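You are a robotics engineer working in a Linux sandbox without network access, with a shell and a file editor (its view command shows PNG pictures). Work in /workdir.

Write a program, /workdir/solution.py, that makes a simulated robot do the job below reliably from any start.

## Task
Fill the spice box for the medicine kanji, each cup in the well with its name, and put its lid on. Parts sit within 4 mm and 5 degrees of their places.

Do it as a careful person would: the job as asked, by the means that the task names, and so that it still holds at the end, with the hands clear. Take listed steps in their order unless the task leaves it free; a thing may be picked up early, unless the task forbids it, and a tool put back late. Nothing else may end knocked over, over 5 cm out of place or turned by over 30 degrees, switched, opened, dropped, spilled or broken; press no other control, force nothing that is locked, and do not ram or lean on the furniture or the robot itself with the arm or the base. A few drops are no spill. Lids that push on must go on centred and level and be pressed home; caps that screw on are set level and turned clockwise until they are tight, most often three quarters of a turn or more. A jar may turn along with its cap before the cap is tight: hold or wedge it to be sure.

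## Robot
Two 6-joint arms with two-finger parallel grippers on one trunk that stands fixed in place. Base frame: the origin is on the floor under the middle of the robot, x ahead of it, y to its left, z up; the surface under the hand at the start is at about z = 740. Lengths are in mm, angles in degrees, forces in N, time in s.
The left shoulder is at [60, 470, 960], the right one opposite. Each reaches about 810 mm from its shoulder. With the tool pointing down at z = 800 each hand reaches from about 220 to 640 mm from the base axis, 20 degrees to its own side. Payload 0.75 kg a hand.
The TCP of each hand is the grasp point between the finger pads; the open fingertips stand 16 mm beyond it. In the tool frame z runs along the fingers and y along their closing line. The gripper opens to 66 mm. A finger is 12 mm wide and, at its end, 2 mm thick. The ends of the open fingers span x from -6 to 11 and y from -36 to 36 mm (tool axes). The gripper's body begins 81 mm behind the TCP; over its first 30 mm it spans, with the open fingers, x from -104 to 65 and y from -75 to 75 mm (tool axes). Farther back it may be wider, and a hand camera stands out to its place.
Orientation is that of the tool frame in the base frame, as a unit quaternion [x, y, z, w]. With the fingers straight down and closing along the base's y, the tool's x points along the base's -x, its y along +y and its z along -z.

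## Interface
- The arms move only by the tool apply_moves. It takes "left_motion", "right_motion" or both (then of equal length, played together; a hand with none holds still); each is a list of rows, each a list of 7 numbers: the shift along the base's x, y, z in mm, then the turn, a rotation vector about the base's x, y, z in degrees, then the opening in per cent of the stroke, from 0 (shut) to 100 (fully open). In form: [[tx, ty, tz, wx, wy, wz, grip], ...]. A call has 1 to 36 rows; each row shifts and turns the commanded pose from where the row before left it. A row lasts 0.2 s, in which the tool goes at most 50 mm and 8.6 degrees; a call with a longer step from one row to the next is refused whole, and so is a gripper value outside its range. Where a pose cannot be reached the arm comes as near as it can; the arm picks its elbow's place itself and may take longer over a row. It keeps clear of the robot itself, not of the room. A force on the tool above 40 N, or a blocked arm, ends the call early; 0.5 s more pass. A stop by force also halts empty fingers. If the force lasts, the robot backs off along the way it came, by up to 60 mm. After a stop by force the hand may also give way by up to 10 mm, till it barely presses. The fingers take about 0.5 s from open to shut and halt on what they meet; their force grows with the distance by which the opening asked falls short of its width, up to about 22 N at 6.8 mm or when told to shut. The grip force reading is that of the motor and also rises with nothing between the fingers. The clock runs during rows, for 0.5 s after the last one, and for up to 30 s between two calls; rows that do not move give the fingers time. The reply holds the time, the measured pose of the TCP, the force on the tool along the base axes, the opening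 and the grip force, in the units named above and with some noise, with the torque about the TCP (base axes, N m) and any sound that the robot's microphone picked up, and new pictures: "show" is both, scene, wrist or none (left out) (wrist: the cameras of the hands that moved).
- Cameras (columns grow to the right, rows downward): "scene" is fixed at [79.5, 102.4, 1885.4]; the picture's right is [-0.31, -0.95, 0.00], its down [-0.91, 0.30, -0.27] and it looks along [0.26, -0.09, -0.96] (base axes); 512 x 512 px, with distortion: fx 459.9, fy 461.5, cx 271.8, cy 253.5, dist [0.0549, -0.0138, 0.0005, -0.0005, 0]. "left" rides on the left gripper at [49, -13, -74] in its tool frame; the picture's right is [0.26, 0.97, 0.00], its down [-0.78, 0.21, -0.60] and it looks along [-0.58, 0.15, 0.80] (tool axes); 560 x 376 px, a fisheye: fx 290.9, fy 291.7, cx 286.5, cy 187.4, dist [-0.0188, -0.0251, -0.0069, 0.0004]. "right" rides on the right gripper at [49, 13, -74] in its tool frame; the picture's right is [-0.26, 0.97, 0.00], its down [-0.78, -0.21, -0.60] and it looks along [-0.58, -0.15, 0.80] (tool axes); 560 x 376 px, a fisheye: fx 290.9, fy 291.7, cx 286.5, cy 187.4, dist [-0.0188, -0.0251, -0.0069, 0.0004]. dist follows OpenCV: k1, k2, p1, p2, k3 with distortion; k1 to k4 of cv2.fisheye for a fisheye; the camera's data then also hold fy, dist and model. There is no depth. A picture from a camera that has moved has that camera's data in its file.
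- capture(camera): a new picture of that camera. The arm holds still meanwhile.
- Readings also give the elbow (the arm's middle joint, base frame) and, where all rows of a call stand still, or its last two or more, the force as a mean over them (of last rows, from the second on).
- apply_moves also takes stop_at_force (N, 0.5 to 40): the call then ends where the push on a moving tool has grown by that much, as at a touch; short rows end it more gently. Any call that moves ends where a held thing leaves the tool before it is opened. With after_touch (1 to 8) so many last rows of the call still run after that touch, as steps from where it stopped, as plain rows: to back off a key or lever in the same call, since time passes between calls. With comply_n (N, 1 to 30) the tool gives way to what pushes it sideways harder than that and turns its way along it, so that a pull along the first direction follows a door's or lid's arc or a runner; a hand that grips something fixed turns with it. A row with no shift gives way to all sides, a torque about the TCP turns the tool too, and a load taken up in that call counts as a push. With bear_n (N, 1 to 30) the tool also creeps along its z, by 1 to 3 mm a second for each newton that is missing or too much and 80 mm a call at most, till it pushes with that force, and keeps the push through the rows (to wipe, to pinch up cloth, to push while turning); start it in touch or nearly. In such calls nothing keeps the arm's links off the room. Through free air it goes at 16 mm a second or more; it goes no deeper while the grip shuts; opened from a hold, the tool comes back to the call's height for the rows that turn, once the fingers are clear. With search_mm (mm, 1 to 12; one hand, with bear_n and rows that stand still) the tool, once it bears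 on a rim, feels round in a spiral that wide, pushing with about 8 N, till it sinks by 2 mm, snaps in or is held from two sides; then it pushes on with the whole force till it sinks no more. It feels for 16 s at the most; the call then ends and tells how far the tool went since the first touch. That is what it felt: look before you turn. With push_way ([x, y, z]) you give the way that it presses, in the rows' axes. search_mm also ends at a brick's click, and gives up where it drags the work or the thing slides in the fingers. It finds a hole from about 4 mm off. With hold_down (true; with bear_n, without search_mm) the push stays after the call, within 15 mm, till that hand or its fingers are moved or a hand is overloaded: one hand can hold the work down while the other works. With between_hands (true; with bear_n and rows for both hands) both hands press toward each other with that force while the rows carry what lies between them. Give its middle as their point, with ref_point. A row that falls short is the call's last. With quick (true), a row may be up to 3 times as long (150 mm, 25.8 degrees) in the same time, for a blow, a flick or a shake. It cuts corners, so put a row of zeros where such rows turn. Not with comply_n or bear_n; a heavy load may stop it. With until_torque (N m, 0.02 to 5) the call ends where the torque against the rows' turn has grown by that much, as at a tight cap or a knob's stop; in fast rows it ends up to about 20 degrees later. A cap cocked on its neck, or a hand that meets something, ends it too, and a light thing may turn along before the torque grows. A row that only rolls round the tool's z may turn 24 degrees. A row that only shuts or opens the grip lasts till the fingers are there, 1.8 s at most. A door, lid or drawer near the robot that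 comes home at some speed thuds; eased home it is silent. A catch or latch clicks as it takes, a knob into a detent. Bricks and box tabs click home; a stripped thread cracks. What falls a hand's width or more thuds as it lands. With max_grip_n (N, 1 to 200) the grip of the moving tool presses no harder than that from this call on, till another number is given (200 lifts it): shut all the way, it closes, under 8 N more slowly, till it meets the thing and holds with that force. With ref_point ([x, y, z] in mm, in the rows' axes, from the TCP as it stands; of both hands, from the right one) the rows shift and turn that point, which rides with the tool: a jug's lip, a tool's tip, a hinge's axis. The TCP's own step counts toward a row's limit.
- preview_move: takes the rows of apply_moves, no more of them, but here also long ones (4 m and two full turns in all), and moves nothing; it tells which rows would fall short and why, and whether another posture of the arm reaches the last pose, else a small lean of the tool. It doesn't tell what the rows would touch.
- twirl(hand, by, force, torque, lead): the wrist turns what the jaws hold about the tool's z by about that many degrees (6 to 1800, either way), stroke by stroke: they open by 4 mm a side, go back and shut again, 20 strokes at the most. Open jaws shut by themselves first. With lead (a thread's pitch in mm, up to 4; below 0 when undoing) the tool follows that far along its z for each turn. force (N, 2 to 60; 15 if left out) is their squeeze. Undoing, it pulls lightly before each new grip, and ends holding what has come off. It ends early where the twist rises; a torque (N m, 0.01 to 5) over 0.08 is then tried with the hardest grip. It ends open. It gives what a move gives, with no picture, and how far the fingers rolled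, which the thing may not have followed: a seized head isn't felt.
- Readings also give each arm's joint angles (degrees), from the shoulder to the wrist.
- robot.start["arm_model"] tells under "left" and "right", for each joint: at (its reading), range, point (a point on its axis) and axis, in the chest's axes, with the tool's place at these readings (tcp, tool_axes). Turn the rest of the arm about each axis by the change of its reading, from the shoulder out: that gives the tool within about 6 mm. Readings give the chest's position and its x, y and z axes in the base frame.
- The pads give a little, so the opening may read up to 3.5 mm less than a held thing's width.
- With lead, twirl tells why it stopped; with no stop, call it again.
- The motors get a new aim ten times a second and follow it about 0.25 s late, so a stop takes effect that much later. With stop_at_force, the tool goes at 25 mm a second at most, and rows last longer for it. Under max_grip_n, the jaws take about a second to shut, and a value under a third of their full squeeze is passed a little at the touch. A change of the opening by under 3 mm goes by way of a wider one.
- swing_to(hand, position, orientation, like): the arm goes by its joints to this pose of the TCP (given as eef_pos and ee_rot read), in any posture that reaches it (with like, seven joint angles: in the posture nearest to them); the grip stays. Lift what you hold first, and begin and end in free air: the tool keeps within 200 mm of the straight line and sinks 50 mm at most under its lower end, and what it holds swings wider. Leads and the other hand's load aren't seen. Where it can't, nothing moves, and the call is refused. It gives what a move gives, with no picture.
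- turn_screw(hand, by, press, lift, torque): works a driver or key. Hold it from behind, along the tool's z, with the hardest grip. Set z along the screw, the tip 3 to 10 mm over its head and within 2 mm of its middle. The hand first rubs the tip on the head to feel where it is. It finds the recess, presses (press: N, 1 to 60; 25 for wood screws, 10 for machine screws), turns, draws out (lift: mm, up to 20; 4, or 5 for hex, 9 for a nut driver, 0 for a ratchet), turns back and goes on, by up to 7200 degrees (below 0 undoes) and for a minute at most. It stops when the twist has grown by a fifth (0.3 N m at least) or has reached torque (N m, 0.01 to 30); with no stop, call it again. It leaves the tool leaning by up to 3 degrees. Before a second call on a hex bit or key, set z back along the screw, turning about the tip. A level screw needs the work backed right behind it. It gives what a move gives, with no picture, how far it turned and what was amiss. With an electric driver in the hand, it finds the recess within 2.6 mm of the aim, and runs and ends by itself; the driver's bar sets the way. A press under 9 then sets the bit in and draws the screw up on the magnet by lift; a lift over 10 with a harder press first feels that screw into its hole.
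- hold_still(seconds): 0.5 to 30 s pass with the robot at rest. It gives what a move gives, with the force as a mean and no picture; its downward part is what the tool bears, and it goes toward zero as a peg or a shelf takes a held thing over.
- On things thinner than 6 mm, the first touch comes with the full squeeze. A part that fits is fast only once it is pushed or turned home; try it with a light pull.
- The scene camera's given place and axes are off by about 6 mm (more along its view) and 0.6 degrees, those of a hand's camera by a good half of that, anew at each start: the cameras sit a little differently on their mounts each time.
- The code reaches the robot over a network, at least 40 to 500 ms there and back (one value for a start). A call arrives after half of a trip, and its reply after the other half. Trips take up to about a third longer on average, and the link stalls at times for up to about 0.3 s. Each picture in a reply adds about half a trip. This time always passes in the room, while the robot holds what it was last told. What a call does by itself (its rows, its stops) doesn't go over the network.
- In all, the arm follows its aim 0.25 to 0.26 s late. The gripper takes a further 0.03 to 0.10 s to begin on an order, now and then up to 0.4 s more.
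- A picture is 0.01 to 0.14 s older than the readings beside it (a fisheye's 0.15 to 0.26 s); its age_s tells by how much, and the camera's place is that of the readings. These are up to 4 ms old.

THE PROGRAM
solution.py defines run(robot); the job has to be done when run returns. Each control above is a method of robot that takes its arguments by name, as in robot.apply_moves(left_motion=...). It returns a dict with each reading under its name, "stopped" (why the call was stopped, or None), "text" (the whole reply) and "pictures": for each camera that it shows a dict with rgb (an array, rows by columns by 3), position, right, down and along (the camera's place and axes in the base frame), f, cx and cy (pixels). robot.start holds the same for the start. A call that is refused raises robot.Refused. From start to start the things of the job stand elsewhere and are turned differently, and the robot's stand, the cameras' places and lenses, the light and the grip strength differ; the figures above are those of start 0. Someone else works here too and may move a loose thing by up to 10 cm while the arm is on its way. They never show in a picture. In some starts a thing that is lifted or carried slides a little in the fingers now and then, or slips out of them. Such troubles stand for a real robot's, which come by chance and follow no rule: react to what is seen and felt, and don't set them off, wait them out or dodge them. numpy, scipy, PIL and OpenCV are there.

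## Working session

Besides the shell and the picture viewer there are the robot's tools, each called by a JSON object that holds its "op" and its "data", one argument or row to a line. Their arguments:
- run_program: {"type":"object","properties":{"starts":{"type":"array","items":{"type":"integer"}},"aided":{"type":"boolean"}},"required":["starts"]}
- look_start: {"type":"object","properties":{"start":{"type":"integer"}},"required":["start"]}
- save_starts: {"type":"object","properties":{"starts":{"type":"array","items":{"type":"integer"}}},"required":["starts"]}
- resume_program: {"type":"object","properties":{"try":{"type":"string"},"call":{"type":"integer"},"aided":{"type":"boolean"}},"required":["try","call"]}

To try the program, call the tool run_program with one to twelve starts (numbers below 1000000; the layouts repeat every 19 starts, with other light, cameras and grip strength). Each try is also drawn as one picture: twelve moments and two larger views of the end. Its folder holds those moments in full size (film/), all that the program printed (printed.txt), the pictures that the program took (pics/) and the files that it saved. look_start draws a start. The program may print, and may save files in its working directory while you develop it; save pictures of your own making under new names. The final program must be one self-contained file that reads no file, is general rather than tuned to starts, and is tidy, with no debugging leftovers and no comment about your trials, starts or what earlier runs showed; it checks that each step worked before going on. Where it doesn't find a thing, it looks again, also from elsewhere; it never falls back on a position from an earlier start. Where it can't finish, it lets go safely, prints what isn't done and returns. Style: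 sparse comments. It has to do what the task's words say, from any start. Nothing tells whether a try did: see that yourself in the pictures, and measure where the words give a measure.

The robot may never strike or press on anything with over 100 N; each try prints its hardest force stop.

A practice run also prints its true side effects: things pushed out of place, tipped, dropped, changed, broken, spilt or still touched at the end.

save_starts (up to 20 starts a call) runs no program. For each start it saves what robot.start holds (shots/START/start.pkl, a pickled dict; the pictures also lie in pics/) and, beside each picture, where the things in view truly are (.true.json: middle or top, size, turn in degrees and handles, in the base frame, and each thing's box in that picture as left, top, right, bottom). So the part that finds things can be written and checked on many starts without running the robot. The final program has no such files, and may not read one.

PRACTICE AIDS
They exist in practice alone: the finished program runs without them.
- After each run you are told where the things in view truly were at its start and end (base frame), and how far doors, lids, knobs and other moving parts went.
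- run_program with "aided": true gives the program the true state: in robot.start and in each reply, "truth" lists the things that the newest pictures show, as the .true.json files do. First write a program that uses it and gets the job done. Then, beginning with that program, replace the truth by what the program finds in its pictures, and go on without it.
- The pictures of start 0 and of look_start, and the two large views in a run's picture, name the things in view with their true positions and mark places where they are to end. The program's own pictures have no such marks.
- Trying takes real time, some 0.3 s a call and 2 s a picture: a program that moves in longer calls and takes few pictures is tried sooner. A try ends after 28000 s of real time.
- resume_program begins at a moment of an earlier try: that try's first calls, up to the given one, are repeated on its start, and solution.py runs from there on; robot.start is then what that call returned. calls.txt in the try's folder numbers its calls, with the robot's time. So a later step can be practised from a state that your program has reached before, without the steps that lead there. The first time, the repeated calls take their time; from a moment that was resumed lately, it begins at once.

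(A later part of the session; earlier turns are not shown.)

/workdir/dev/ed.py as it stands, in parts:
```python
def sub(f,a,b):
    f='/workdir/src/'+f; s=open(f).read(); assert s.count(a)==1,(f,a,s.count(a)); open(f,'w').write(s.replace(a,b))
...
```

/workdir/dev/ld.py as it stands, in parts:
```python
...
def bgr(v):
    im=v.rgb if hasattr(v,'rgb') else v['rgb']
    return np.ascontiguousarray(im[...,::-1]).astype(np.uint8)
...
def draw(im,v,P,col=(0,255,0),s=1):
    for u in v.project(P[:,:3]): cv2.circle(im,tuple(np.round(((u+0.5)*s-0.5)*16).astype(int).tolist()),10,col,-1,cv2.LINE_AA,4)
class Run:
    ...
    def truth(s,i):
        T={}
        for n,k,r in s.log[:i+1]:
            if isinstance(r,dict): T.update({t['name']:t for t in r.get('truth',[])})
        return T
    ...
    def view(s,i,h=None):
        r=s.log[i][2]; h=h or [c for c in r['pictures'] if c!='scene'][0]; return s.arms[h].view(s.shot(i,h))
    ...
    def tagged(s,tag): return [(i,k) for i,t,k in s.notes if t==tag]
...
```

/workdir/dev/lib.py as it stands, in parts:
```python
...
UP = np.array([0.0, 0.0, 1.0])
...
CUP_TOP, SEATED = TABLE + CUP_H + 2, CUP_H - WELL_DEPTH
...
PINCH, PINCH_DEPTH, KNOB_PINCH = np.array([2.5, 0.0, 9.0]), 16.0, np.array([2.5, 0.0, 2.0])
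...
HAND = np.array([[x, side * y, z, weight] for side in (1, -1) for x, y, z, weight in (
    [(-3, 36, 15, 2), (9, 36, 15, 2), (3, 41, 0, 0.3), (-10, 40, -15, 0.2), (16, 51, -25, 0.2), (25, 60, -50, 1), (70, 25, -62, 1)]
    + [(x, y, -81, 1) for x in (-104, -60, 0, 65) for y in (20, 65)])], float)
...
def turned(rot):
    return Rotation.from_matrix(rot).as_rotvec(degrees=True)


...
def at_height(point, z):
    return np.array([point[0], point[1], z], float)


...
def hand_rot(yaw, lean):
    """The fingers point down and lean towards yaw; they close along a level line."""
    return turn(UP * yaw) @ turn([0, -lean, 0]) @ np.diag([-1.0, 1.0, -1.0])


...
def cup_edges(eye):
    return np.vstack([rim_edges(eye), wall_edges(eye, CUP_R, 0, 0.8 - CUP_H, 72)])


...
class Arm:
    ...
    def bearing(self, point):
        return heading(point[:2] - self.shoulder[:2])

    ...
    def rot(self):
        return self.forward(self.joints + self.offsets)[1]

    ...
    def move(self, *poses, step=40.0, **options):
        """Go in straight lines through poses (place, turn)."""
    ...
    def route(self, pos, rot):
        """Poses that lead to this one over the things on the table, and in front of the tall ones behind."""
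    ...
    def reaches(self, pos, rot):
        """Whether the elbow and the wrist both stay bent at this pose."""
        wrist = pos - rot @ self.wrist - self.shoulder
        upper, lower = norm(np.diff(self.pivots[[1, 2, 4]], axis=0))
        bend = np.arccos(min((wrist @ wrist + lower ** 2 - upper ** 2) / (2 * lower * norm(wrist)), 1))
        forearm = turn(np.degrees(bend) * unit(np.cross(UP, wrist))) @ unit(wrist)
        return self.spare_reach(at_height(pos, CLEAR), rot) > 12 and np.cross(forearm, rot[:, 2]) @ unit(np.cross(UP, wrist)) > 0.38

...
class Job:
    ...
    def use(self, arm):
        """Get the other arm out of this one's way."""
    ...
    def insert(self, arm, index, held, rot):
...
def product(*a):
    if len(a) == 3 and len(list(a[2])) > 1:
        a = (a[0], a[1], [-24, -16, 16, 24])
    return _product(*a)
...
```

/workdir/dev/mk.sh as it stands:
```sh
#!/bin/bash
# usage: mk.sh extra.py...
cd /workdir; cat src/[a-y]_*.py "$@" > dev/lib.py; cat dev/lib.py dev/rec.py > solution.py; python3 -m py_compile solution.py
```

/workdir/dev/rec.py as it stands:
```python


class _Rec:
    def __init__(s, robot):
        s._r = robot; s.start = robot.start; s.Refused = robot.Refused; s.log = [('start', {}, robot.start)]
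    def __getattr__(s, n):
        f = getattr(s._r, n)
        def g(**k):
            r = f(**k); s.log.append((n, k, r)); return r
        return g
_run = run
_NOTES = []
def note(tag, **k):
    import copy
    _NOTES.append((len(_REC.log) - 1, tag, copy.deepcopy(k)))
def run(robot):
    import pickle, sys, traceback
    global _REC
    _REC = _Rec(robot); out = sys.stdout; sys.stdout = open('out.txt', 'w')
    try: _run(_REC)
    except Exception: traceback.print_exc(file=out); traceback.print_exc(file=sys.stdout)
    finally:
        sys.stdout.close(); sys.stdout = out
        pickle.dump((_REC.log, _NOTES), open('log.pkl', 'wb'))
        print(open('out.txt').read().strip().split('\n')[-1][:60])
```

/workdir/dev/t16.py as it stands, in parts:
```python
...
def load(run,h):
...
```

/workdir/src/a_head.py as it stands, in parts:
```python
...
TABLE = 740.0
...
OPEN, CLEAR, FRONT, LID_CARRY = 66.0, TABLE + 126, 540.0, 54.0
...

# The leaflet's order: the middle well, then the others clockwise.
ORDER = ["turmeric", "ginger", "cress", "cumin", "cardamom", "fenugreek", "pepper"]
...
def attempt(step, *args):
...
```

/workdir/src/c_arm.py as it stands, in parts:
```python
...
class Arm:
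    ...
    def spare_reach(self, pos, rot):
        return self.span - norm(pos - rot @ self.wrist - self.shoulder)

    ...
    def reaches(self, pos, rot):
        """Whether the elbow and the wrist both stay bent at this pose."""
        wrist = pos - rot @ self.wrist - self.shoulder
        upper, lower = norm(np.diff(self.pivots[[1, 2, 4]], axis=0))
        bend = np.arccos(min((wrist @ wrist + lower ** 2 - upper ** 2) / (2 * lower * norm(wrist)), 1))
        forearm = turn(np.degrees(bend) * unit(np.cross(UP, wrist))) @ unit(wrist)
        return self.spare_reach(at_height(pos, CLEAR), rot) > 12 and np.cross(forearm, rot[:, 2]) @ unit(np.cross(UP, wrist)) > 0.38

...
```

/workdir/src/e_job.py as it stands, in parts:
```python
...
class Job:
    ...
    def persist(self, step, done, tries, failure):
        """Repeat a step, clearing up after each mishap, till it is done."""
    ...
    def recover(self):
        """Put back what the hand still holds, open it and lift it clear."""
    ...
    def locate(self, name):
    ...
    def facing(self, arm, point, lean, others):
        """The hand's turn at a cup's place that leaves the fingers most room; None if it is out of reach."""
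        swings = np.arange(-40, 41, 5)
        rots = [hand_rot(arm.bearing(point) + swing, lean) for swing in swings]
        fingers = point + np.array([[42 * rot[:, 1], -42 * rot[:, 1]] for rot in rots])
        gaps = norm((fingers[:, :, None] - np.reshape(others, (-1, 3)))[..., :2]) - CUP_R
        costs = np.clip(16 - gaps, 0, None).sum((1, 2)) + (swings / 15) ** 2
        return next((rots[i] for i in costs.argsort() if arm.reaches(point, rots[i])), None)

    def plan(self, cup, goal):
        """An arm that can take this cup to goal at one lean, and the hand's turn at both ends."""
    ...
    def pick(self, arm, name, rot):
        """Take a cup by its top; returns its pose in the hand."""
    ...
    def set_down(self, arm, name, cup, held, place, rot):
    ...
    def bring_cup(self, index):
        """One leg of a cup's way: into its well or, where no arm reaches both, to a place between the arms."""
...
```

```bash
cd /workdir && cat > dev/u60.py <<'EOF'
import sys,pickle,numpy as np
log,notes=pickle.load(open('runs/032_start63/log.pkl','rb'))
print(log[146][2]['text'][660:1500]); print({k:v for k,v in log[146][2].items() if k not in('text','pictures','truth') and not k.startswith(('left','right'))})
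EOF
python3 dev/u60.py; grep -l preview_move dev/*.py; python3 - <<'EOF'
import json,glob
import numpy as np
rows=[]
for s in range(0,19):
    fs=glob.glob(f'/workdir/shots/{900+s}/pics/*scene*.true.json')
    if not fs: continue
    T=json.load(open(fs[0])); T=T if isinstance(T,list) else T.get('things',T)
    d={t['name']:t for t in T}
    cups=[t['centre'] for n,t in d.items() if n.endswith(' cup') and n!='paste cup']
    print((900+s)%19, d.get('spice box',{}).get('centre'), d.get('cream tray',{}).get('centre'), d.get('leaflet',{}).get('centre'), min(c[0] for c in cups))
EOF
```

```text
5.2, 0.0, 119.7, 2.7, 76.4, -1.8]
right_elbow: [39.1, -475.4, 1263.2]
left joints allow a turn about the tool's z of: [0.0, -160.0]
chest position: [-0.1, 0.1, 960.1]
chest axes: [[1.0, 0.0, 0.0], [0.0, 1.0, 0.0], [0.0, 0.0, 1.0]]
{'stopped': None, 't': 251.5, 'chest position': [-0.1, 0.1, 960.1], 'chest axes': [[1.0, 0.0, 0.0], [0.0, 1.0, 0.0], [0.0, 0.0, 1.0]]}
dev/x4.py
7 [471.0, -152.0, 760.0] [437.0, 126.0, 745.0] None 327.0
8 [431.0, -176.0, 760.0] [397.0, 127.0, 745.0] [677.0, -139.0, 873.0] 292.0
9 [424.0, -101.0, 760.0] [397.0, 200.0, 745.0] None 300.0
10 [478.0, -60.0, 760.0] [432.0, 235.0, 745.0] [737.0, -35.0, 873.0] 316.0
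11 [464.0, -64.0, 760.0] [433.0, 240.0, 745.0] [716.0, -38.0, 873.0] 321.0
12 [411.0, 26.0, 760.0] [397.0, 300.0, 745.0] None 305.0
13 [408.0, -140.0, 760.0] [397.0, 150.0, 745.0] [683.0, -119.0, 873.0] 303.0
14 [458.0, -61.0, 760.0] [433.0, 229.0, 745.0] None 310.0
15 [415.0, -138.0, 760.0] [447.0, 150.0, 745.0] [719.0, -119.0, 873.0] 362.0
16 [429.0, -106.0, 760.0] [397.0, 200.0, 745.0] [685.0, -87.0, 873.0] 312.0
17 [478.0, -12.0, 760.0] [447.0, 250.0, 745.0] [734.0, -49.0, 873.0] 362.0
18 [462.0, -36.0, 760.0] [447.0, 250.0, 745.0] [724.0, -30.0, 873.0] 362.0
0 [368.0, -186.0, 760.0] [397.0, 150.0, 745.0] [678.0, -128.0, 873.0] 287.0
1 [417.0, -83.0, 760.0] [397.0, 200.0, 745.0] [670.0, -98.0, 873.0] 312.0
2 [449.0, -64.0, 760.0] [456.0, 227.0, 745.0] None 365.0
3 [418.0, -58.0, 760.0] [387.0, 231.0, 745.0] None 293.0
4 [393.0, -64.0, 760.0] [390.0, 235.0, 745.0] None 290.0
5 [468.0, -37.0, 760.0] [437.0, 238.0, 745.0] [730.0, -22.0, 873.0] 352.0
6 [427.0, -8.0, 760.0] [388.0, 280.0, 745.0] None 278.0
```

```bash
cd /workdir && cat dev/x4.py | head -40; grep -l 'fall\|short' runs/0[01]*/printed.txt runs/0[01]*/out.txt 2>/dev/null | head
```

```text
def run(robot):
    np.set_printoptions(precision=1, suppress=True, linewidth=200)
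    T = {t['name']: np.array(t['centre']) for t in robot.start['truth']}
    job = Job(robot); job.set_up(); L, R = job.arms
    box = at_height(T['spice box'], BOX_TOP); lid = at_height(T['spice box lid'], TABLE)
    for a in job.arms:
        a.offsets[0] += (a.bearing(box) - a.bearing(job.box)) * a.axes[0, 2]
        note('calibrated', arm=a.name, offsets=a.offsets, mount_shift=a.mount_shift, mount_rot=a.mount_rot, box=box, yaw=0)
    def tr(a):
        return {t['name'][6:]: (t['centre'], t['tilt']) for t in a.reply.get('truth', []) if t['name'].startswith('spice')}
    L.look(*L.route(*L.viewpoint(box, 0, 45, 300))); note('boxside', arm='left')
    job.use(R)
    for pos in ([260, 0, 785], [240, 0, 785], [250, -100, 785], [220, -100, 785], [200, -200, 785], [270, 80, 785]):
        pos = np.array(pos, float); rot = hand_rot(R.bearing(pos), 12)
        r = robot.preview_move(right_motion=[[*map(float, np.r_[pos - R.pos, turned(rot @ R.rot.T)]), 100.0]])
        print(pos, {k: v for k, v in r.items() if k != 'pictures'})
    R.look(*R.route(*R.viewpoint(lid + 40 * UP, 0, 0, 260))); note('lid', arm='right')
    R.look(*R.route(*R.viewpoint(lid + 40 * UP, 0, 20, 200))); note('lid', arm='right')
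    rot = hand_rot(R.bearing(lid), 5); knob = lid + 57 * UP; P = np.array([2.5, 0, 4.0])
    goal = knob - rot @ P
    R.look(*R.route(R.above(goal, 60), rot)); note('lid', arm='right')
    R.come_down(goal, rot, (30, 12, 0)); print('grasp', R.pos - goal)
    R.set_grip(0); print(R.width, R.pos - goal, R.reply['right_finger_force'], R.reply['right_contact_force'])
    R.look(); note('held', arm='right'); print(tr(R))
    held = (lid - R.pos) @ R.rot
    R.look((goal + 85 * UP, rot), step=15); note('held', arm='right'); print('lifted', R.pos - goal - 85 * UP, R.reply['right_contact_force'], R.pos + R.rot @ held, tr(R))
    rot = hand_rot(R.bearing(box), 5)
    at = lambda h: box + h * UP - rot @ held
    R.look(R.swung((at(45), rot), -22), step=25); note('aside', arm='right'); print('aside', R.pos + R.rot @ held, tr(R))
    R.move((R.above(at(0), 60), rot), step=25); R.come_down(at(0), rot, (50, 40))
    L.parked = False
    L.look(*L.route(*L.viewpoint(box + 20 * UP, 0, 50, 330))); note('side', arm='left'); print('h40', R.pos + R.rot @ held, tr(L))
    R.come_down(at(0), rot, (25, 12, 5))
    L.look(); note('side', arm='left'); print('h5', R.pos + R.rot @ held, tr(L))
    L.look(L.viewpoint(box, 0, 35, 330)); note('side', arm='left')
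    R.come_down(at(0), rot, (1,))
    R.move((at(-8), rot), step=3); L.look(); note('side', arm='left'); print('h-8', R.pos + R.rot @ held, R.reply['right_contact_force'], tr(L))
    R.move((at(-14), rot), step=3); L.look(); note('side', arm='left'); print('h-14', R.pos + R.rot @ held, R.reply['right_contact_force'], tr(L))
runs/011_start7/out.txt
runs/011_start9/out.txt
runs/014_start16/out.txt
```

```bash
cd /workdir && cat > dev/x10.py <<'EOF'

def run(robot):
    import pickle
    job = Job(robot); res = []
    for arm in job.arms:
        job.use(arm)
        for y in (-150, -50, 50, 150, 260):
            y *= arm.side
            p0 = np.array([290.0, y, 880]); arm.move(*arm.route(p0, hand_rot(arm.bearing(p0), 10)))
            if arm is job.right and y not in (50, -50): continue
            for x, swing, lean in product((215, 235, 255), (-80, -40, 0, 40, 80, 130), (-10, 0, 12, 24)):
                top = np.array([x, y, CUP_TOP - 2.0]); rot = hand_rot(arm.bearing(top) + swing * arm.side, lean)
                pos = top - PINCH_DEPTH * UP - rot @ PINCH
                if not arm.reaches(top, rot): continue
                rows = [[*map(float, np.r_[at_height(pos, 880) - arm.pos, turned(rot @ arm.rot.T)]), 100.0], [0, 0, float(pos[2] - 880), 0, 0, 0, 100.0]]
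                r = robot.preview_move(**{arm.name + '_motion': rows})
                res.append((arm.name, x, y, swing, lean, pos, rot, {k: v for k, v in r.items() if k != 'pictures'}))
    pickle.dump(res, open('prev.pkl', 'wb')); print(len(res), '\n')
EOF
bash dev/mk.sh dev/x10.py
```

```text
(no output)
```

{"op": "run_program", "data": {
  "starts": [63],
  "aided": true
}}

```text
start 63: the program ran to its end; ended at 55 s after 408 calls; force stops 0; side effects: none; picture: runs/033_start63/film.png
truly, at the start (base frame, mm): spice box middle [427.0, -9.0, 760.0], turned -98.0 degrees; turmeric cup middle [384.0, 195.0, 767.0], turned -96.0 degrees; cumin cup middle [308.0, 369.0, 767.0], turned -103.0 degrees; cress cup middle [482.0, 483.0, 763.0], turned -146.0 degrees; ginger cup middle [278.0, 212.0, 767.0], turned -31.0 degrees; pepper cup middle [383.0, 531.0, 763.0], turned 24.0 degrees; fenugreek cup middle [453.0, 355.0, 767.0], turned -175.0 degrees; cardamom cup middle [615.0, 336.0, 763.0], turned 25.0 degrees; spice box lid middle [480.0, -324.0, 775.0], turned 180.0 degrees; mustard cup middle [303.0, 284.0, 767.0], turned -96.0 degrees; chilli cup middle [388.0, 280.0, 767.0], turned -103.0 degrees; cream tray middle [388.0, 280.0, 745.0], turned -93.0 degrees; paste cup middle [697.0, 315.0, 776.0], turned -90.0 degrees; leaflet middle [687.0, 15.0, 873.0], turned -90.0 degrees
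truly, at the end (base frame, mm): spice box middle [427.0, -9.0, 760.0], turned -98.0 degrees; turmeric cup middle [384.0, 195.0, 767.0], turned -96.0 degrees; cumin cup middle [308.0, 369.0, 767.0], turned -103.0 degrees; cress cup middle [482.0, 483.0, 763.0], turned -146.0 degrees; ginger cup middle [278.0, 212.0, 767.0], turned -31.0 degrees; pepper cup middle [383.0, 531.0, 763.0], turned 24.0 degrees; fenugreek cup middle [453.0, 355.0, 767.0], turned -175.0 degrees; cardamom cup middle [615.0, 336.0, 763.0], turned 25.0 degrees; spice box lid middle [480.0, -324.0, 775.0], turned 180.0 degrees; mustard cup middle [303.0, 284.0, 767.0], turned -96.0 degrees; chilli cup middle [388.0, 280.0, 767.0], turned -103.0 degrees; cream tray middle [388.0, 280.0, 745.0], turned -93.0 degrees; paste cup middle [697.0, 315.0, 776.0], turned -90.0 degrees
396
```

```bash
cd /workdir && cat > dev/u61.py <<'EOF'
import pickle,collections,re
R=pickle.load(open('runs/033_start63/prev.pkl','rb'))
c=collections.Counter(re.sub(r'[-\d.]+','#',r[-1]['text'])[:260] for r in R)
for t,n in c.most_common(6): print(n,repr(t))
print(R[0][-1].keys())
for r in R[:1]+R[40:41]: print(r[:5],{k:v for k,v in r[-1].items() if not k.startswith(('left_','right_','chest'))})
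EOF
python3 dev/u61.py | cut -c1-900
```

```text
250 'every row is in reach'
79 "left hand would fall short: row # (row #: the arm would meet the robot's body; short by # mm and # degrees; no clear posture reaches the last pose from here; it does with the tool turned by [#, #, #] degrees about the base axes)"
40 "right hand would fall short: row # (row #: the arm would meet the robot's body; short by # mm and # degrees; no clear posture reaches the last pose from here; it does with the tool turned by [#, #, #] degrees about the base axes)"
21 "left hand would fall short: row # (row #: the arm would meet the robot's body; short by # mm and # degrees; no clear posture reaches the last pose from here)"
6 "right hand would fall short: row # (row #: the arm would meet the robot's body; short by # mm and # degrees; no clear posture reaches the last pose from here)"
dict_keys(['stopped', 'text', 'left hand would fall short', 'truth'])
('left', 215, -150, -40, 24) {'stopped': None, 'text': "left hand would fall short: row 2 (row 2: the arm would meet the robot's body; short by 45.0 mm and 0.0 degrees; no clear posture reaches the last pose from here)", 'left hand would fall short': "row 2 (row 2: the arm would meet the robot's body; short by 45.0 mm and 0.0 degrees; no clear posture reaches the last pose from here)", 'truth': [{'name': 'spice box', 'centre': [427.0, -9.0, 760.0], 'size': [216.0, 216.0, 40.0], 'yaw': -98.0, 'tilt': 0, 'foot_top_z': [740.0, 780.0]}, {'name': 'turmeric cup', 'centre': [384.0, 195.0, 767.0], 'size': [49.0, 49.0, 46.0], 'yaw': -96.0, 'tilt': 0, 'foot_top_z': [744.0, 790.0]}, {'name': 'cumin cup', 'centre': [308.0, 369.0, 767.0], 'size': [49.0, 49.0, 46.0], 'yaw': -103.0, 'tilt': 0, 'foot_top_z': [744.0, 790.0]}, {'name': 'cress cup', 'centre': [482.0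, 483.0, 763.0], 'size': [49.0, 49.0, 46.
('left', 235, -50, 0, 12) {'stopped': None, 'text': "left hand would fall short: row 2 (row 2: the arm would meet the robot's body; short by 10.0 mm and 0.0 degrees; no clear posture reaches the last pose from here; it does with the tool turned by [-5.0, 14.0, -4.0] degrees about the base axes)", 'left hand would fall short': "row 2 (row 2: the arm would meet the robot's body; short by 10.0 mm and 0.0 degrees; no clear posture reaches the last pose from here; it does with the tool turned by [-5.0, 14.0, -4.0] degrees about the base axes)", 'truth': [{'name': 'spice box', 'centre': [427.0, -9.0, 760.0], 'size': [216.0, 216.0, 40.0], 'yaw': -98.0, 'tilt': 0, 'foot_top_z': [740.0, 780.0]}, {'name': 'turmeric cup', 'centre': [384.0, 195.0, 767.0], 'size': [49.0, 49.0, 46.0], 'yaw': -96.0, 'tilt': 0, 'foot_top_z': [744.0, 790.0]}, {'name': 'cumin cup', 'centre': [308.0, 369.0, 767.0], 'size':
```

```bash
cd /workdir && cat > dev/u61.py <<'EOF'
import pickle,collections,re,sys,numpy as np
sys.path.insert(0,'dev')
R=pickle.load(open('runs/033_start63/prev.pkl','rb'))
D={}
for a,x,y,sw,ln,pos,rot,r in R:
    m=re.search(r'short by ([\d.]+) mm',r['text']); D[a,x,y,sw,ln]=0 if not m else float(m.group(1))
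for a,y in sorted({(k[0],k[2]) for k in D}):
    for x in(215,235,255):
        print(a[0],y,x,' | '.join('%4d:'%sw+','.join('%2s'%(int(D[a,x,y,sw,ln]) if (a,x,y,sw,ln) in D else '.') for ln in(-10,0,12,24)) for sw in(-80,-40,0,40,80,130)))
EOF
python3 dev/u61.py
```

```text
l -150 215  -80: ., ., ., . |  -40: ., ., .,45 |    0: ., ., .,56 |   40: ., ., .,46 |   80: ., ., ., . |  130: ., ., ., .
l -150 235  -80: ., ., ., . |  -40: ., ., ., 0 |    0: ., ., .,30 |   40: ., ., .,24 |   80: ., ., ., . |  130: ., ., ., .
l -150 255  -80: ., ., ., . |  -40: ., ., ., . |    0: ., ., ., 0 |   40: ., ., ., . |   80: ., ., ., . |  130: ., ., ., .
l -50 215  -80:18, 7, 0, 0 |  -40:39,38,35,32 |    0:38,41,42,43 |   40: 0,15,25,32 |   80: 0, 0, 0,11 |  130:32,35,38, .
l -50 235  -80: 0, 0, 0, 0 |  -40:10, 0, 0, 0 |    0: 0, 0,10,18 |   40: 0, 0, 0,10 |   80: 0, 0, 0, 0 |  130: 0, 0, 8, .
l -50 255  -80: 0, 0, 0, 0 |  -40: 0, 0, 0, 0 |    0: ., 0, 0, 0 |   40: 0, 0, 0, 0 |   80: 0, 0, 0, 0 |  130: 0, 0, 0, .
l 50 215  -80:28,18, 0, 0 |  -40:47,43,41,38 |    0:42,43,46, . |   40: 0,13,27,35 |   80: 0, 0, 7,21 |  130:38,41,45,46
l 50 235  -80: 0, 0, 0, 0 |  -40:14, 6, 0, 0 |    0: 0, 0,14, . |   40: 0, 0, 0,15 |   80: 0, 0, 0, 4 |  130: 0, 0,14,24
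l 50 255  -80: 0, 0, 0, 0 |  -40: 0, 0, 0, 0 |    0: 0, 0, 0, . |   40: 0, 0, 0, 0 |   80: 0, 0, 0, 0 |  130: 0, 0, 0, 0
l 150 215  -80:38,30,15, 0 |  -40:52,52,49, . |    0:47,49, ., . |   40: 0,10,28, . |   80: 0, 0,17,32 |  130:48,49,51,55
l 150 235  -80:11, 0, 0, 0 |  -40:18,10, 0, . |    0: 0, 9,20, . |   40: 0, 0, 0, . |   80: 0, 0, 0,18 |  130: 0,10,21,29
l 150 255  -80: 0, 0, 0, 0 |  -40: 0, 0, 0, . |    0: 0, 0, 0, . |   40: 0, 0, 0, . |   80: 0, 0, 0, 0 |  130: 0, 0, 0, 0
l 260 215  -80:49,45,36,22 |  -40:57,55, ., . |    0:44,49, ., . |   40: 0, 0, ., . |   80: 0,18,34,43 |  130: .,56,58,60
l 260 235  -80:22, 7, 0, 0 |  -40: 0, 0, ., . |    0: 0, 9, ., . |   40: 0, 0, ., . |   80: 0, 0,13,25 |  130: 7,14,22,29
l 260 255  -80: 0, 0, 0, 0 |  -40: 0, 0, ., . |    0: 0, 0, ., . |   40: 0, 0, ., . |   80: 0, 0, 0, 0 |  130: 0, 0, 0, 0
r -50 215  -80:28,17, 0, 0 |  -40:45,43,39,37 |    0:41,43,46, . |   40: 0,11,25,35 |   80: 0, 0, 8,21 |  130:37,41,43,48
r -50 235  -80: 0, 0, 0, 0 |  -40:13, 0, 0, 0 |    0: 0, 0,14, . |   40: 0, 0, 0,15 |   80: 0, 0, 0, 4 |  130: 0, 0,13,24
r -50 255  -80: 0, 0, 0, 0 |  -40: 0, 0, 0, 0 |    0: 0, 0, 0, . |   40: 0, 0, 0, 0 |   80: 0, 0, 0, 0 |  130: 0, 0, 0, 0
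r 50 215  -80:17, 4, 0, 0 |  -40:38,35,31,27 |    0:35,37,39,42 |   40: 0,10,22,29 |   80: 0, 0, 0,11 |  130:28,32,36, .
r 50 235  -80: 0, 0, 0, 0 |  -40: 7, 0, 0, 0 |    0: 0, 0, 6,16 |   40: 0, 0, 0,10 |   80: 0, 0, 0, 0 |  130: 0, 0, 6, .
r 50 255  -80: 0, 0, 0, 0 |  -40: 0, 0, 0, 0 |    0: ., 0, 0, 0 |   40: 0, 0, 0, 0 |   80: 0, 0, 0, 0 |  130: 0, 0, 0, .
```

```bash
cd /workdir && cat > dev/u62.py <<'EOF'
from ld import *
import re
R=pickle.load(open('runs/033_start63/prev.pkl','rb'))
short=np.array([0 if not (m:=re.search(r'short by ([\d.]+) mm',r[-1]['text'])) else float(m.group(1)) for r in R])
pos=np.array([r[5] for r in R]); rot=np.array([r[6] for r in R])
def feat(P): return (np.einsum('nij,kj->nki',rot,P)+pos[:,None])
for nm,P in (('HAND',HAND[:,:3]),('palm',HAND[HAND[:,2]<-70,:3])):
    f=feat(P)[...,0].min(1); print(nm,'blocked max',np.sort(f[short>0])[-5:],'free min',np.percentile(f[short==0],[0,5,10,25,50]))
# sphere-like fit
from scipy.optimize import differential_evolution
def model(x):
    P=np.array([[x[0],x[1],x[2]],[x[0],-x[1],x[2]],[x[3],x[4],x[5]],[x[3],-x[4],x[5]]]); return feat(P)[...,0].min(1)
def loss(x):
    f=model(x); X=f[short>0].max(); return ((short==0)&(f<=X)).sum()
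r=differential_evolution(loss,[(-110,0),(0,80),(-120,-30),(0,80),(0,80),(-120,-30)],seed=1,maxiter=200,tol=0); print(r.x,r.fun,model(r.x)[short>0].max(),(short==0).sum())
EOF
cd dev && cd .. && PYTHONPATH=dev python3 dev/u62.py
```

```text
Traceback (most recent call last):
  File "/workdir/dev/u62.py", line 1, in <module>
    from ld import *
  File "/workdir/dev/ld.py", line 2, in <module>
    from lib import *; from mont import mont; import pickle,types,time
    ^^^^^^^^^^^^^^^^^
  File "/workdir/dev/lib.py", line 5, in <module>
    import cv2
ModuleNotFoundError: No module named 'cv2'
```

```bash
cd /workdir && python3 dev/u62.py
```

```text
HAND blocked max [151.72 154.45 156.9  159.97 162.9 ] free min [ 98.08 114.36 128.85 142.89 156.05]
palm blocked max [151.72 154.45 156.9  159.97 162.9 ] free min [ 98.08 114.36 128.85 142.89 156.05]
[-28.47  68.59 -48.05  29.19  71.54 -76.82] 13.0 162.95949956218612 250
```

```bash
cd /workdir && cat > dev/u63.py <<'EOF'
from ld import *
import re
R=pickle.load(open('runs/033_start63/prev.pkl','rb'))
short=np.array([0 if not (m:=re.search(r'short by ([\d.]+) mm',r[-1]['text'])) else float(m.group(1)) for r in R])
rot=np.array([r[6] for r in R]); top=np.array([[r[1],r[2],786.] for r in R]); pos=np.array([r[5] for r in R])
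for P in ([[x,y,z] for x,z in((-30,-50),(30,-80)) for y in(-72,72)],[[x,y,z] for x,z in((-30,-55),(30,-85)) for y in(-72,72)],[[x,y,-70] for x in(-30,30) for y in(-72,72)]):
  for base in (pos,top):
    f=(np.einsum('nij,kj->nki',rot,np.array(P,float))+base[:,None])[...,0].min(1); X=f[short>0].max(); print(X.round(1),((short==0)&(f<=X)).sum(),((short==0)&(f<=X+8)).sum())
EOF
python3 dev/u63.py; cat dev/ed.py
```

```text
162.1 26 75
161.4 22 70
162.2 26 80
161.5 22 74
164.5 35 86
164.7 42 87
def sub(f,a,b):
    f='/workdir/src/'+f; s=open(f).read(); assert s.count(a)==1,(f,a,s.count(a)); open(f,'w').write(s.replace(a,b))
def between(f,a,b,new):
    f='/workdir/src/'+f; s=open(f).read(); i=s.index(a); j=s.index(b,i) if b else len(s); open(f,'w').write(s[:i]+new+s[j:])
```

```bash
cd /workdir && cat > dev/e1.py <<'EOF'
from ed import *
sub('a_head.py','''# The leaflet's order''','''# The fingers' rail has to stay this far ahead to clear the robot's own body.
RAIL, BODY_FRONT = np.array([[x, y, z] for x, z in ((-30.0, -55), (30.0, -85)) for y in (-72, 72)]), 169.0

# The leaflet's order''')
sub('c_arm.py','''        """Whether the elbow and the wrist both stay bent at this pose."""
''','''        """Whether the elbow and the wrist both stay bent at this pose, with the hand clear of the robot."""
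        if self.spare_reach(at_height(pos, CLEAR), rot) < 12 or pos[0] + (RAIL @ rot[0]).min() < BODY_FRONT:
            return False
''')
sub('c_arm.py','''        return self.spare_reach(at_height(pos, CLEAR), rot) > 12 and np.cross(''','''        return np.cross(''')
sub('e_job.py','''        swings = np.arange(-40, 41, 5)
''','''        widest = 40 if point[0] > BODY_FRONT + 85 else 85
        swings = np.arange(-widest, widest + 1, 5)
''')
EOF
python3 dev/e1.py && cat > dev/x11.py <<'EOF'

def run(robot):
    np.set_printoptions(precision=1, suppress=True, linewidth=200)
    job = Job(robot); rng = np.random.default_rng(int(abs(robot.start['left_eef_pos'][0]) * 10))
    job.persist(job.set_up, lambda: job.box_seen, 4, "x")
    for index, name in enumerate(ORDER[:3]):
        job.persist(lambda: job.locate(name) if name not in job.cups else None, lambda: name in job.cups, 4, 'x')
        for _ in range(200):
            place = np.array([rng.uniform(218, 240), rng.uniform(-90, 300), TABLE]); plan = job.plan(job.cups[name], place)
            if plan: break
        def stage():
            arm, start, end = plan; cup = job.cups[name]
            job.set_down(arm, name, cup, job.pick(arm, name, start), place, end)
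            print('STAGED', name, place, arm.name, arm.swing(place, end).round()); del job.cups[name]
        if not attempt(stage): job.recover()
        job.persist(lambda: job.bring_cup(index), lambda: index in job.filled, 9, f"the {name} cup is not in its well")
    print('done\n')
EOF
bash dev/mk.sh dev/x11.py
```

```text
(no output)
```

{"op": "run_program", "data": {
  "starts": [63,66,67],
  "aided": true
}}

```text
start 63: the program ran to its end; ended at 1013 s after 404 calls; force stops 0; side effects: none; picture: runs/034_start63/film.png
truly, at the start (base frame, mm): spice box middle [427.0, -9.0, 760.0], turned -98.0 degrees; turmeric cup middle [384.0, 195.0, 767.0], turned -96.0 degrees; cumin cup middle [308.0, 369.0, 767.0], turned -103.0 degrees; cress cup middle [482.0, 483.0, 763.0], turned -146.0 degrees; ginger cup middle [278.0, 212.0, 767.0], turned -31.0 degrees; pepper cup middle [383.0, 531.0, 763.0], turned 24.0 degrees; fenugreek cup middle [453.0, 355.0, 767.0], turned -175.0 degrees; cardamom cup middle [615.0, 336.0, 763.0], turned 25.0 degrees; spice box lid middle [480.0, -324.0, 775.0], turned 180.0 degrees; mustard cup middle [303.0, 284.0, 767.0], turned -96.0 degrees; chilli cup middle [388.0, 280.0, 767.0], turned -103.0 degrees; cream tray middle [388.0, 280.0, 745.0], turned -93.0 degrees; paste cup middle [697.0, 315.0, 776.0], turned -90.0 degrees; leaflet middle [687.0, 15.0, 873.0], turned -90.0 degrees
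truly, at the end (base frame, mm): spice box middle [427.0, -8.0, 760.0], turned -98.0 degrees; turmeric cup middle [427.0, -8.0, 776.0], turned 65.0 degrees; cumin cup middle [308.0, 369.0, 767.0], turned -103.0 degrees; cress cup middle [219.0, -46.0, 763.0], turned -149.0 degrees; ginger cup middle [490.0, 16.0, 776.0], turned 89.0 degrees; pepper cup middle [383.0, 531.0, 763.0], turned 24.0 degrees; fenugreek cup middle [453.0, 355.0, 767.0], turned -175.0 degrees; cardamom cup middle [615.0, 336.0, 763.0], turned 25.0 degrees; spice box lid middle [480.0, -324.0, 775.0], turned 180.0 degrees; mustard cup middle [304.0, 284.0, 767.0], turned -96.0 degrees; chilli cup middle [389.0, 280.0, 767.0], turned -103.0 degrees; cream tray middle [389.0, 280.0, 745.0], turned -93.0 degrees
Traceback (most recent call last):
  File "solution.py", line 1542, in run
    try: _run(_REC)
         ~~~~^^^^^^
  File "solution.py", line 1521, in run
    job.persist(lambda: job.bring_cup(index), lambda: index in job.filled, 9, f"the {name} cup is not in its well")
    ~~~~~~~~~~~^^^^^^^^^^^^^^^^^^^^^^^^^^^^^^^^^^^^^^^^^^^^^^^^^^^^^^^^^^^^^^^^^^^^^^^^^^^^^^^^^^^^^^^^^^^^^^^^^^^^
  File "solution.py", line 880, in persist
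    raise GiveUp(failure)
<run_path>.GiveUp: the cress cup is not in its well
<run_path>.GiveUp: the cress cup is not in its well

start 66: the program ran to its end; ended at 284 s after 153 calls; force stops 0; side effects: none; picture: runs/034_start66/film.png
truly, at the start (base frame, mm): spice box middle [424.0, -101.0, 760.0], turned -87.0 degrees; turmeric cup middle [403.0, 122.0, 767.0], turned -102.0 degrees; cumin cup middle [406.0, 443.0, 763.0], turned -102.0 degrees; cress cup middle [482.0, 200.0, 767.0], turned -79.0 degrees; ginger cup middle [300.0, 286.0, 767.0], turned -41.0 degrees; pepper cup middle [449.0, 280.0, 767.0], turned 61.0 degrees; fenugreek cup middle [599.0, 182.0, 763.0], turned -49.0 degrees; cardamom cup middle [505.0, 384.0, 763.0], turned 96.0 degrees; spice box lid middle [430.0, -420.0, 775.0], turned -110.0 degrees; mustard cup middle [312.0, 200.0, 767.0], turned -93.0 degrees; chilli cup middle [397.0, 200.0, 767.0], turned -100.0 degrees; cream tray middle [397.0, 200.0, 745.0], turned -90.0 degrees
truly, at the end (base frame, mm): spice box middle [424.0, -101.0, 760.0], turned -87.0 degrees; turmeric cup middle [422.0, -101.0, 776.0], turned -148.0 degrees; cumin cup middle [406.0, 443.0, 763.0], turned -102.0 degrees; cress cup middle [483.0, -131.0, 776.0], turned -143.0 degrees; ginger cup middle [480.0, -65.0, 776.0], turned 2.0 degrees; pepper cup middle [449.0, 280.0, 767.0], turned 61.0 degrees; fenugreek cup middle [599.0, 182.0, 763.0], turned -49.0 degrees; cardamom cup middle [505.0, 384.0, 763.0], turned 96.0 degrees; spice box lid middle [430.0, -420.0, 775.0], turned -110.0 degrees; leaflet middle [690.0, -86.0, 873.0], turned -88.0 degrees; mustard cup middle [312.0, 200.0, 767.0], turned -93.0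 degrees; chilli cup middle [397.0, 200.0, 767.0], turned -100.0 degrees; cream tray middle [397.0, 200.0, 745.0], turned -90.0 degrees
done

start 67: the program ran to its end; ended at 1250 s after 259 calls; force stops 0; side effects: spice turmeric on the floor; picture: runs/034_start67/film.png
truly, at the start (base frame, mm): spice box middle [478.0, -60.0, 760.0], turned -108.0 degrees; turmeric cup middle [636.0, 254.0, 763.0], turned 147.0 degrees; cumin cup middle [627.0, 338.0, 763.0], turned 133.0 degrees; cress cup middle [499.0, 324.0, 767.0], turned 135.0 degrees; ginger cup middle [399.0, 322.0, 767.0], turned 158.0 degrees; pepper cup middle [316.0, 464.0, 763.0], turned -5.0 degrees; fenugreek cup middle [480.0, 156.0, 767.0], turned 16.0 degrees; cardamom cup middle [466.0, 492.0, 763.0], turned -149.0 degrees; spice box lid middle [511.0, -382.0, 775.0], turned -172.0 degrees; mustard cup middle [347.0, 237.0, 767.0], turned -94.0 degrees; chilli cup middle [432.0, 235.0, 767.0], turned -101.0 degrees; cream tray middle [432.0, 235.0, 745.0], turned -91.0 degrees
truly, at the end (base frame, mm): spice box middle [478.0, -60.0, 760.0], turned -108.0 degrees; turmeric cup middle [-94.0, 636.0, 25.0], turned 169.0 degrees; cumin cup middle [627.0, 338.0, 763.0], turned 133.0 degrees; cress cup middle [499.0, 324.0, 767.0], turned 135.0 degrees; ginger cup middle [399.0, 322.0, 767.0], turned 158.0 degrees; pepper cup middle [316.0, 464.0, 763.0], turned -5.0 degrees; fenugreek cup middle [480.0, 156.0, 767.0], turned 16.0 degrees; cardamom cup middle [466.0, 492.0, 763.0], turned -149.0 degrees; spice box lid middle [511.0, -382.0, 775.0], turned -172.0 degrees; mustard cup middle [347.0, 237.0, 767.0], turned -94.0 degrees; chilli cup middle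 [432.0, 235.0, 767.0], turned -101.0 degrees; cream tray middle [432.0, 235.0, 745.0], turned -91.0 degrees
Traceback (most recent call last):
  File "solution.py", line 1542, in run
    try: _run(_REC)
         ~~~~^^^^^^
  File "solution.py", line 1521, in run
    job.persist(lambda: job.bring_cup(index), lambda: index in job.filled, 9, f"the {name} cup is not in its well")
    ~~~~~~~~~~~^^^^^^^^^^^^^^^^^^^^^^^^^^^^^^^^^^^^^^^^^^^^^^^^^^^^^^^^^^^^^^^^^^^^^^^^^^^^^^^^^^^^^^^^^^^^^^^^^^^^
  File "solution.py", line 876, in persist
    if not attempt(step):
           ~~~~~~~^^^^^^
  File "solution.py", line 58, in attempt
    step(*args)
    ~~~~^^^^^^^
  File "solution.py", line 1521, in <lambda>
    job.persist(lambda: job.bring_cup(index), lambda: index in job.filled, 9, f"the {name} cup is not in its well")
                        ~~~~~~~~~~~~~^^^^^^^
  File "solution.py", line 1226, in bring_cup
    return self.locate(name)
           ~~~~~~~~~~~^^^^^^
  File "solution.py", line 1036, in locate
    self.rescue(name)
    ~~~~~~~~~~~^^^^^^
  File "solution.py", line 1313, in rescue
    middle, axis = self.search_stray(name)
                   ~~~~~~~~~~~~~~~~~^^^^^^
  File "solution.py", line 1278, in search_stray
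    raise (Trouble if self.vain_searches < 2 else GiveUp)(f"the {name} cup was not found")
<run_path>.GiveUp: the turmeric cup was not found
<run_path>.GiveUp: the turmeric cup was not found
```

```bash
cd /workdir && for s in 63 66 67; do echo "== $s"; grep -v '^  \(cup\|box\|held\|close\|width\|entry\|depth\|bottom\|seated\|again\|stray \[\)\|^cal\|^cups\|^box\|^[a-z]*$\|^ *[\^~]\|File\|^    ' runs/034_start$s/out.txt | cut -c1-110 | uniq | head -48; done
```

```text
== 63
  plan left 12
  grasp [1.3 0.1 0.7]
  set down [ 2.4 -0.3  6.1]
STAGED turmeric [234.4 213.4 740. ] left 40.0
  plan left 12
the turmeric cup is not where it was
  rescue plan 1.9 left [-2.5 -0.  -9. ] -127.0 10.0 0.0
  stray q 0.85 [0.1 1.8 0.4] [-0.  0. -0.]
  stray grasp [ 0.4  0.7 -0.4] [0.1, 0.0, 2.7]
  stray width 47.3
  stand up -6.5 [280.  75. 740.] 14.0 0.0 0.0 0.0
  stood [ 1.4 -5.7  4. ] [-1.6, 0.7, 12.5]
  plan left 12
  grasp [ 0.2  0.3 -0.2]
  wiggled [-0.6 -0.2 -7.7] [5.6, -8.3, -2.9]
  plan left 12
  grasp [-1.2  0.6 -0.9]
  set down [ 3.8 -1.7  9.8]
STAGED ginger [239.8 161.6 740. ] left 40.0
  plan left 15
the ginger cup is not where it was
  rescue plan 1.8 left [-2.5  0.  -9. ] -123.0 5.0 0.0
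  stray q 0.82 [0.2 1.9 0.1] [ 0. -0.  0.]
  stray grasp [-0.1 -0.2 -0.6] [-1.2, -1.5, 2.3]
  stray width 47.1
  stand up -6.0 [283.  90. 740.] 15.0 -70.0 0.0 0.0
  stood [ 1.3 -1.6  0.7] [-1.5, 0.2, 11.3]
  plan left 15
  grasp [-0.6  0.  -0.3]
  plan left 12
  grasp [-0.3  0.1  1.3]
  set down [ 3.  -0.6  9.5]
STAGED cress [224.6 -47.3 740. ] left 70.0
  plan right 12
the cress cup is not where it was
  rescue plan 0.9 left [-2.5  0.  -9. ] 45.0 5.0 0.0
  stray q 0.96 [ 0.8 -2.8  0.5] [-0.  0.  0.]
  stray grasp [-0.9  0.8 21.2] [-0.6, 1.5, 1.7]
the hand did not get round the fallen cress cup
  rescue plan 0.9 left [-2.5 -0.  -9. ] 45.0 5.0 0.0
  stray q 0.96 [ 1.  -2.2 -0.5] [-0.  0.  0.]
  stray grasp [ 1.2  1.1 17.7] [-1.0, 0.9, 1.1]
the hand did not get round the fallen cress cup
  rescue plan 0.9 left [-2.5  0.  -9. ] 45.0 5.0 0.0
  stray q 0.97 [ 1.  -2.7  0.4] [-0.  0.  0.]
  stray grasp [ 2.3 -2.3 15.9] [-1.0, 2.8, 1.7]
the hand did not get round the fallen cress cup
  rescue plan 0.9 left [-2.5  0.  -9. ] 45.0 5.0 0.0
== 66
  plan left 12
  grasp [-0.5  0.4  0.4]
  set down [ 2.6 -0.3 -1.3]
STAGED turmeric [231.8 119.6 740. ] left 55.0
  plan right 18
  grasp [-0.6  0.2 -1.6]
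  plan left 8
  grasp [ 0.1 -0.1 -0.1]
  set down [ 1.   0.3 -1.2]
STAGED ginger [234.9 -52.1 740. ] left 50.0
  plan right 12
  grasp [-0.3 -0.5  0.2]
  plan left 12
  grasp [ 0.2  0.  -0.5]
  set down [ 1.1  0.8 -0.6]
STAGED cress [221.6 234.3 740. ] left 55.0
  relay [271. -36. 740.]
  plan left 12
  grasp [-0.4 -1.6  0.7]
  set down [ 3.2 -0.2 -1.2]
  plan right 12
  grasp [ 0.  -0.4  1.2]
== 67
  plan left 12
  grasp [-0.1 -0.2  1.8]
  set down [ 1.9 -0.3 -0.4]
STAGED turmeric [231.1 176.4 740. ] left 50.0
the turmeric cup was not found
Traceback (most recent call last):
<run_path>.GiveUp: the turmeric cup was not found
```

View /workdir/runs/034_start67/film.png

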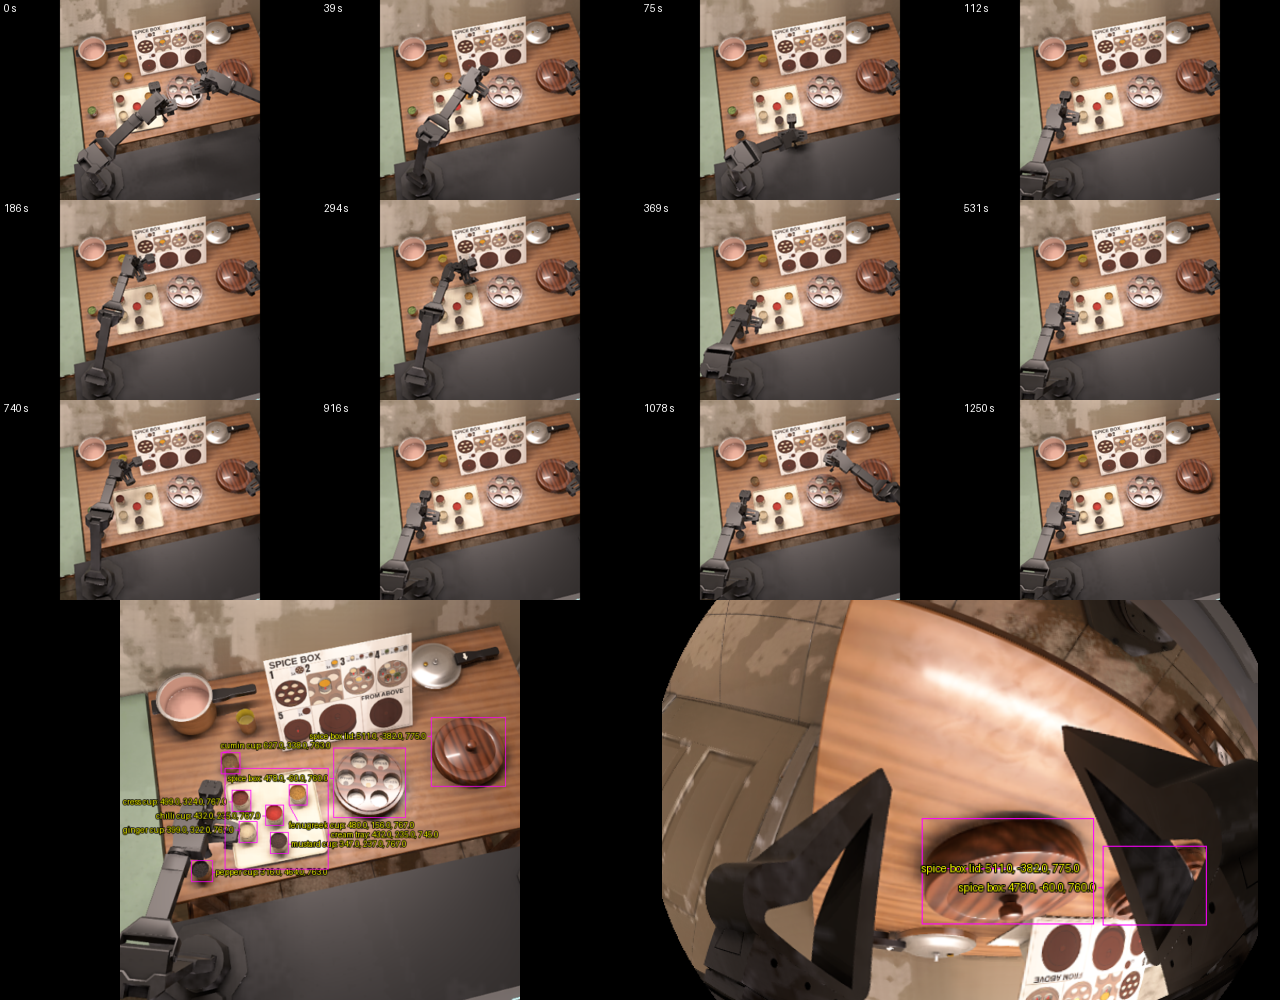

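```bash
cd /workdir && grep -B4 'is not where it was' runs/034_start63/out.txt | cut -c1-150; cat > dev/u64.py <<'EOF'
from ld import *
R=Run('runs/034_start63'); ims=[]
for i,k in R.tagged('cup'):
    f=k['fit']
    if f[2]<0.6:
        v=R.view(i,k['arm']); im=bgr(v); draw(im,v,cup_edges(v.pos-f[0])+np.r_[f[0],0,0,0]); ims.append(im); print(i,k['name'],f[0],f[2],R.arms[k['arm']].pos,R.truth(i)[k['name']+' cup']['centre'])
cv2.imwrite('v/a.png',np.hstack(ims[:3]))
EOF
python3 dev/u64.py
```

```text
cups {'turmeric': ([229.0, 210.0], 0.64, 6), 'ginger': ([299.0, 208.0], 0.79, 0), 'cress': ([482.0, 485.0], 0.79, 5), 'cumin': ([309.0, 368.0], 0.78, 
turmeric
  plan left 12
  cup q 0.49 [ 8.2  2.1 -8.1] 779.9 [ 0.  -0.1 -0. ]
the turmeric cup is not where it was
--
cups {'ginger': ([227.0, 160.0], 0.7, 1), 'cress': ([482.0, 485.0], 0.8, 4), 'cumin': ([309.0, 368.0], 0.78, 0), 'cardamom': ([617.0, 339.0], 0.89, 0)
ginger
  plan left 15
  cup q 0.51 [ 7.9  0.4 -1. ] 787.0 [-0.  -0.2 -0. ]
the ginger cup is not where it was
--
cups {'cress': ([226.0, -44.0], 0.72, 4), 'cumin': ([309.0, 368.0], 0.78, 1), 'cardamom': ([616.0, 338.0], 0.88, 0), 'fenugreek': ([455.0, 357.0], 0.8
cress
  plan right 12
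  cup q 0.50 [-1.6 -0.6 -3.4] 784.6 [-0.1 -0.   0. ]
the cress cup is not where it was
42 turmeric [237.65 212.34 779.88] 0.49075333277384436 [206.1  230.06 848.36] [237.0, 213.0, 770.0]
117 ginger [234.69 160.76 787.  ] 0.5108594705188085 [200.98 176.81 847.2 ] [231.0, 164.0, 769.0]
191 cress [223.91 -45.07 784.57] 0.4952849396273621 [202.4  -65.25 840.29] [219.0, -46.0, 763.0]
```

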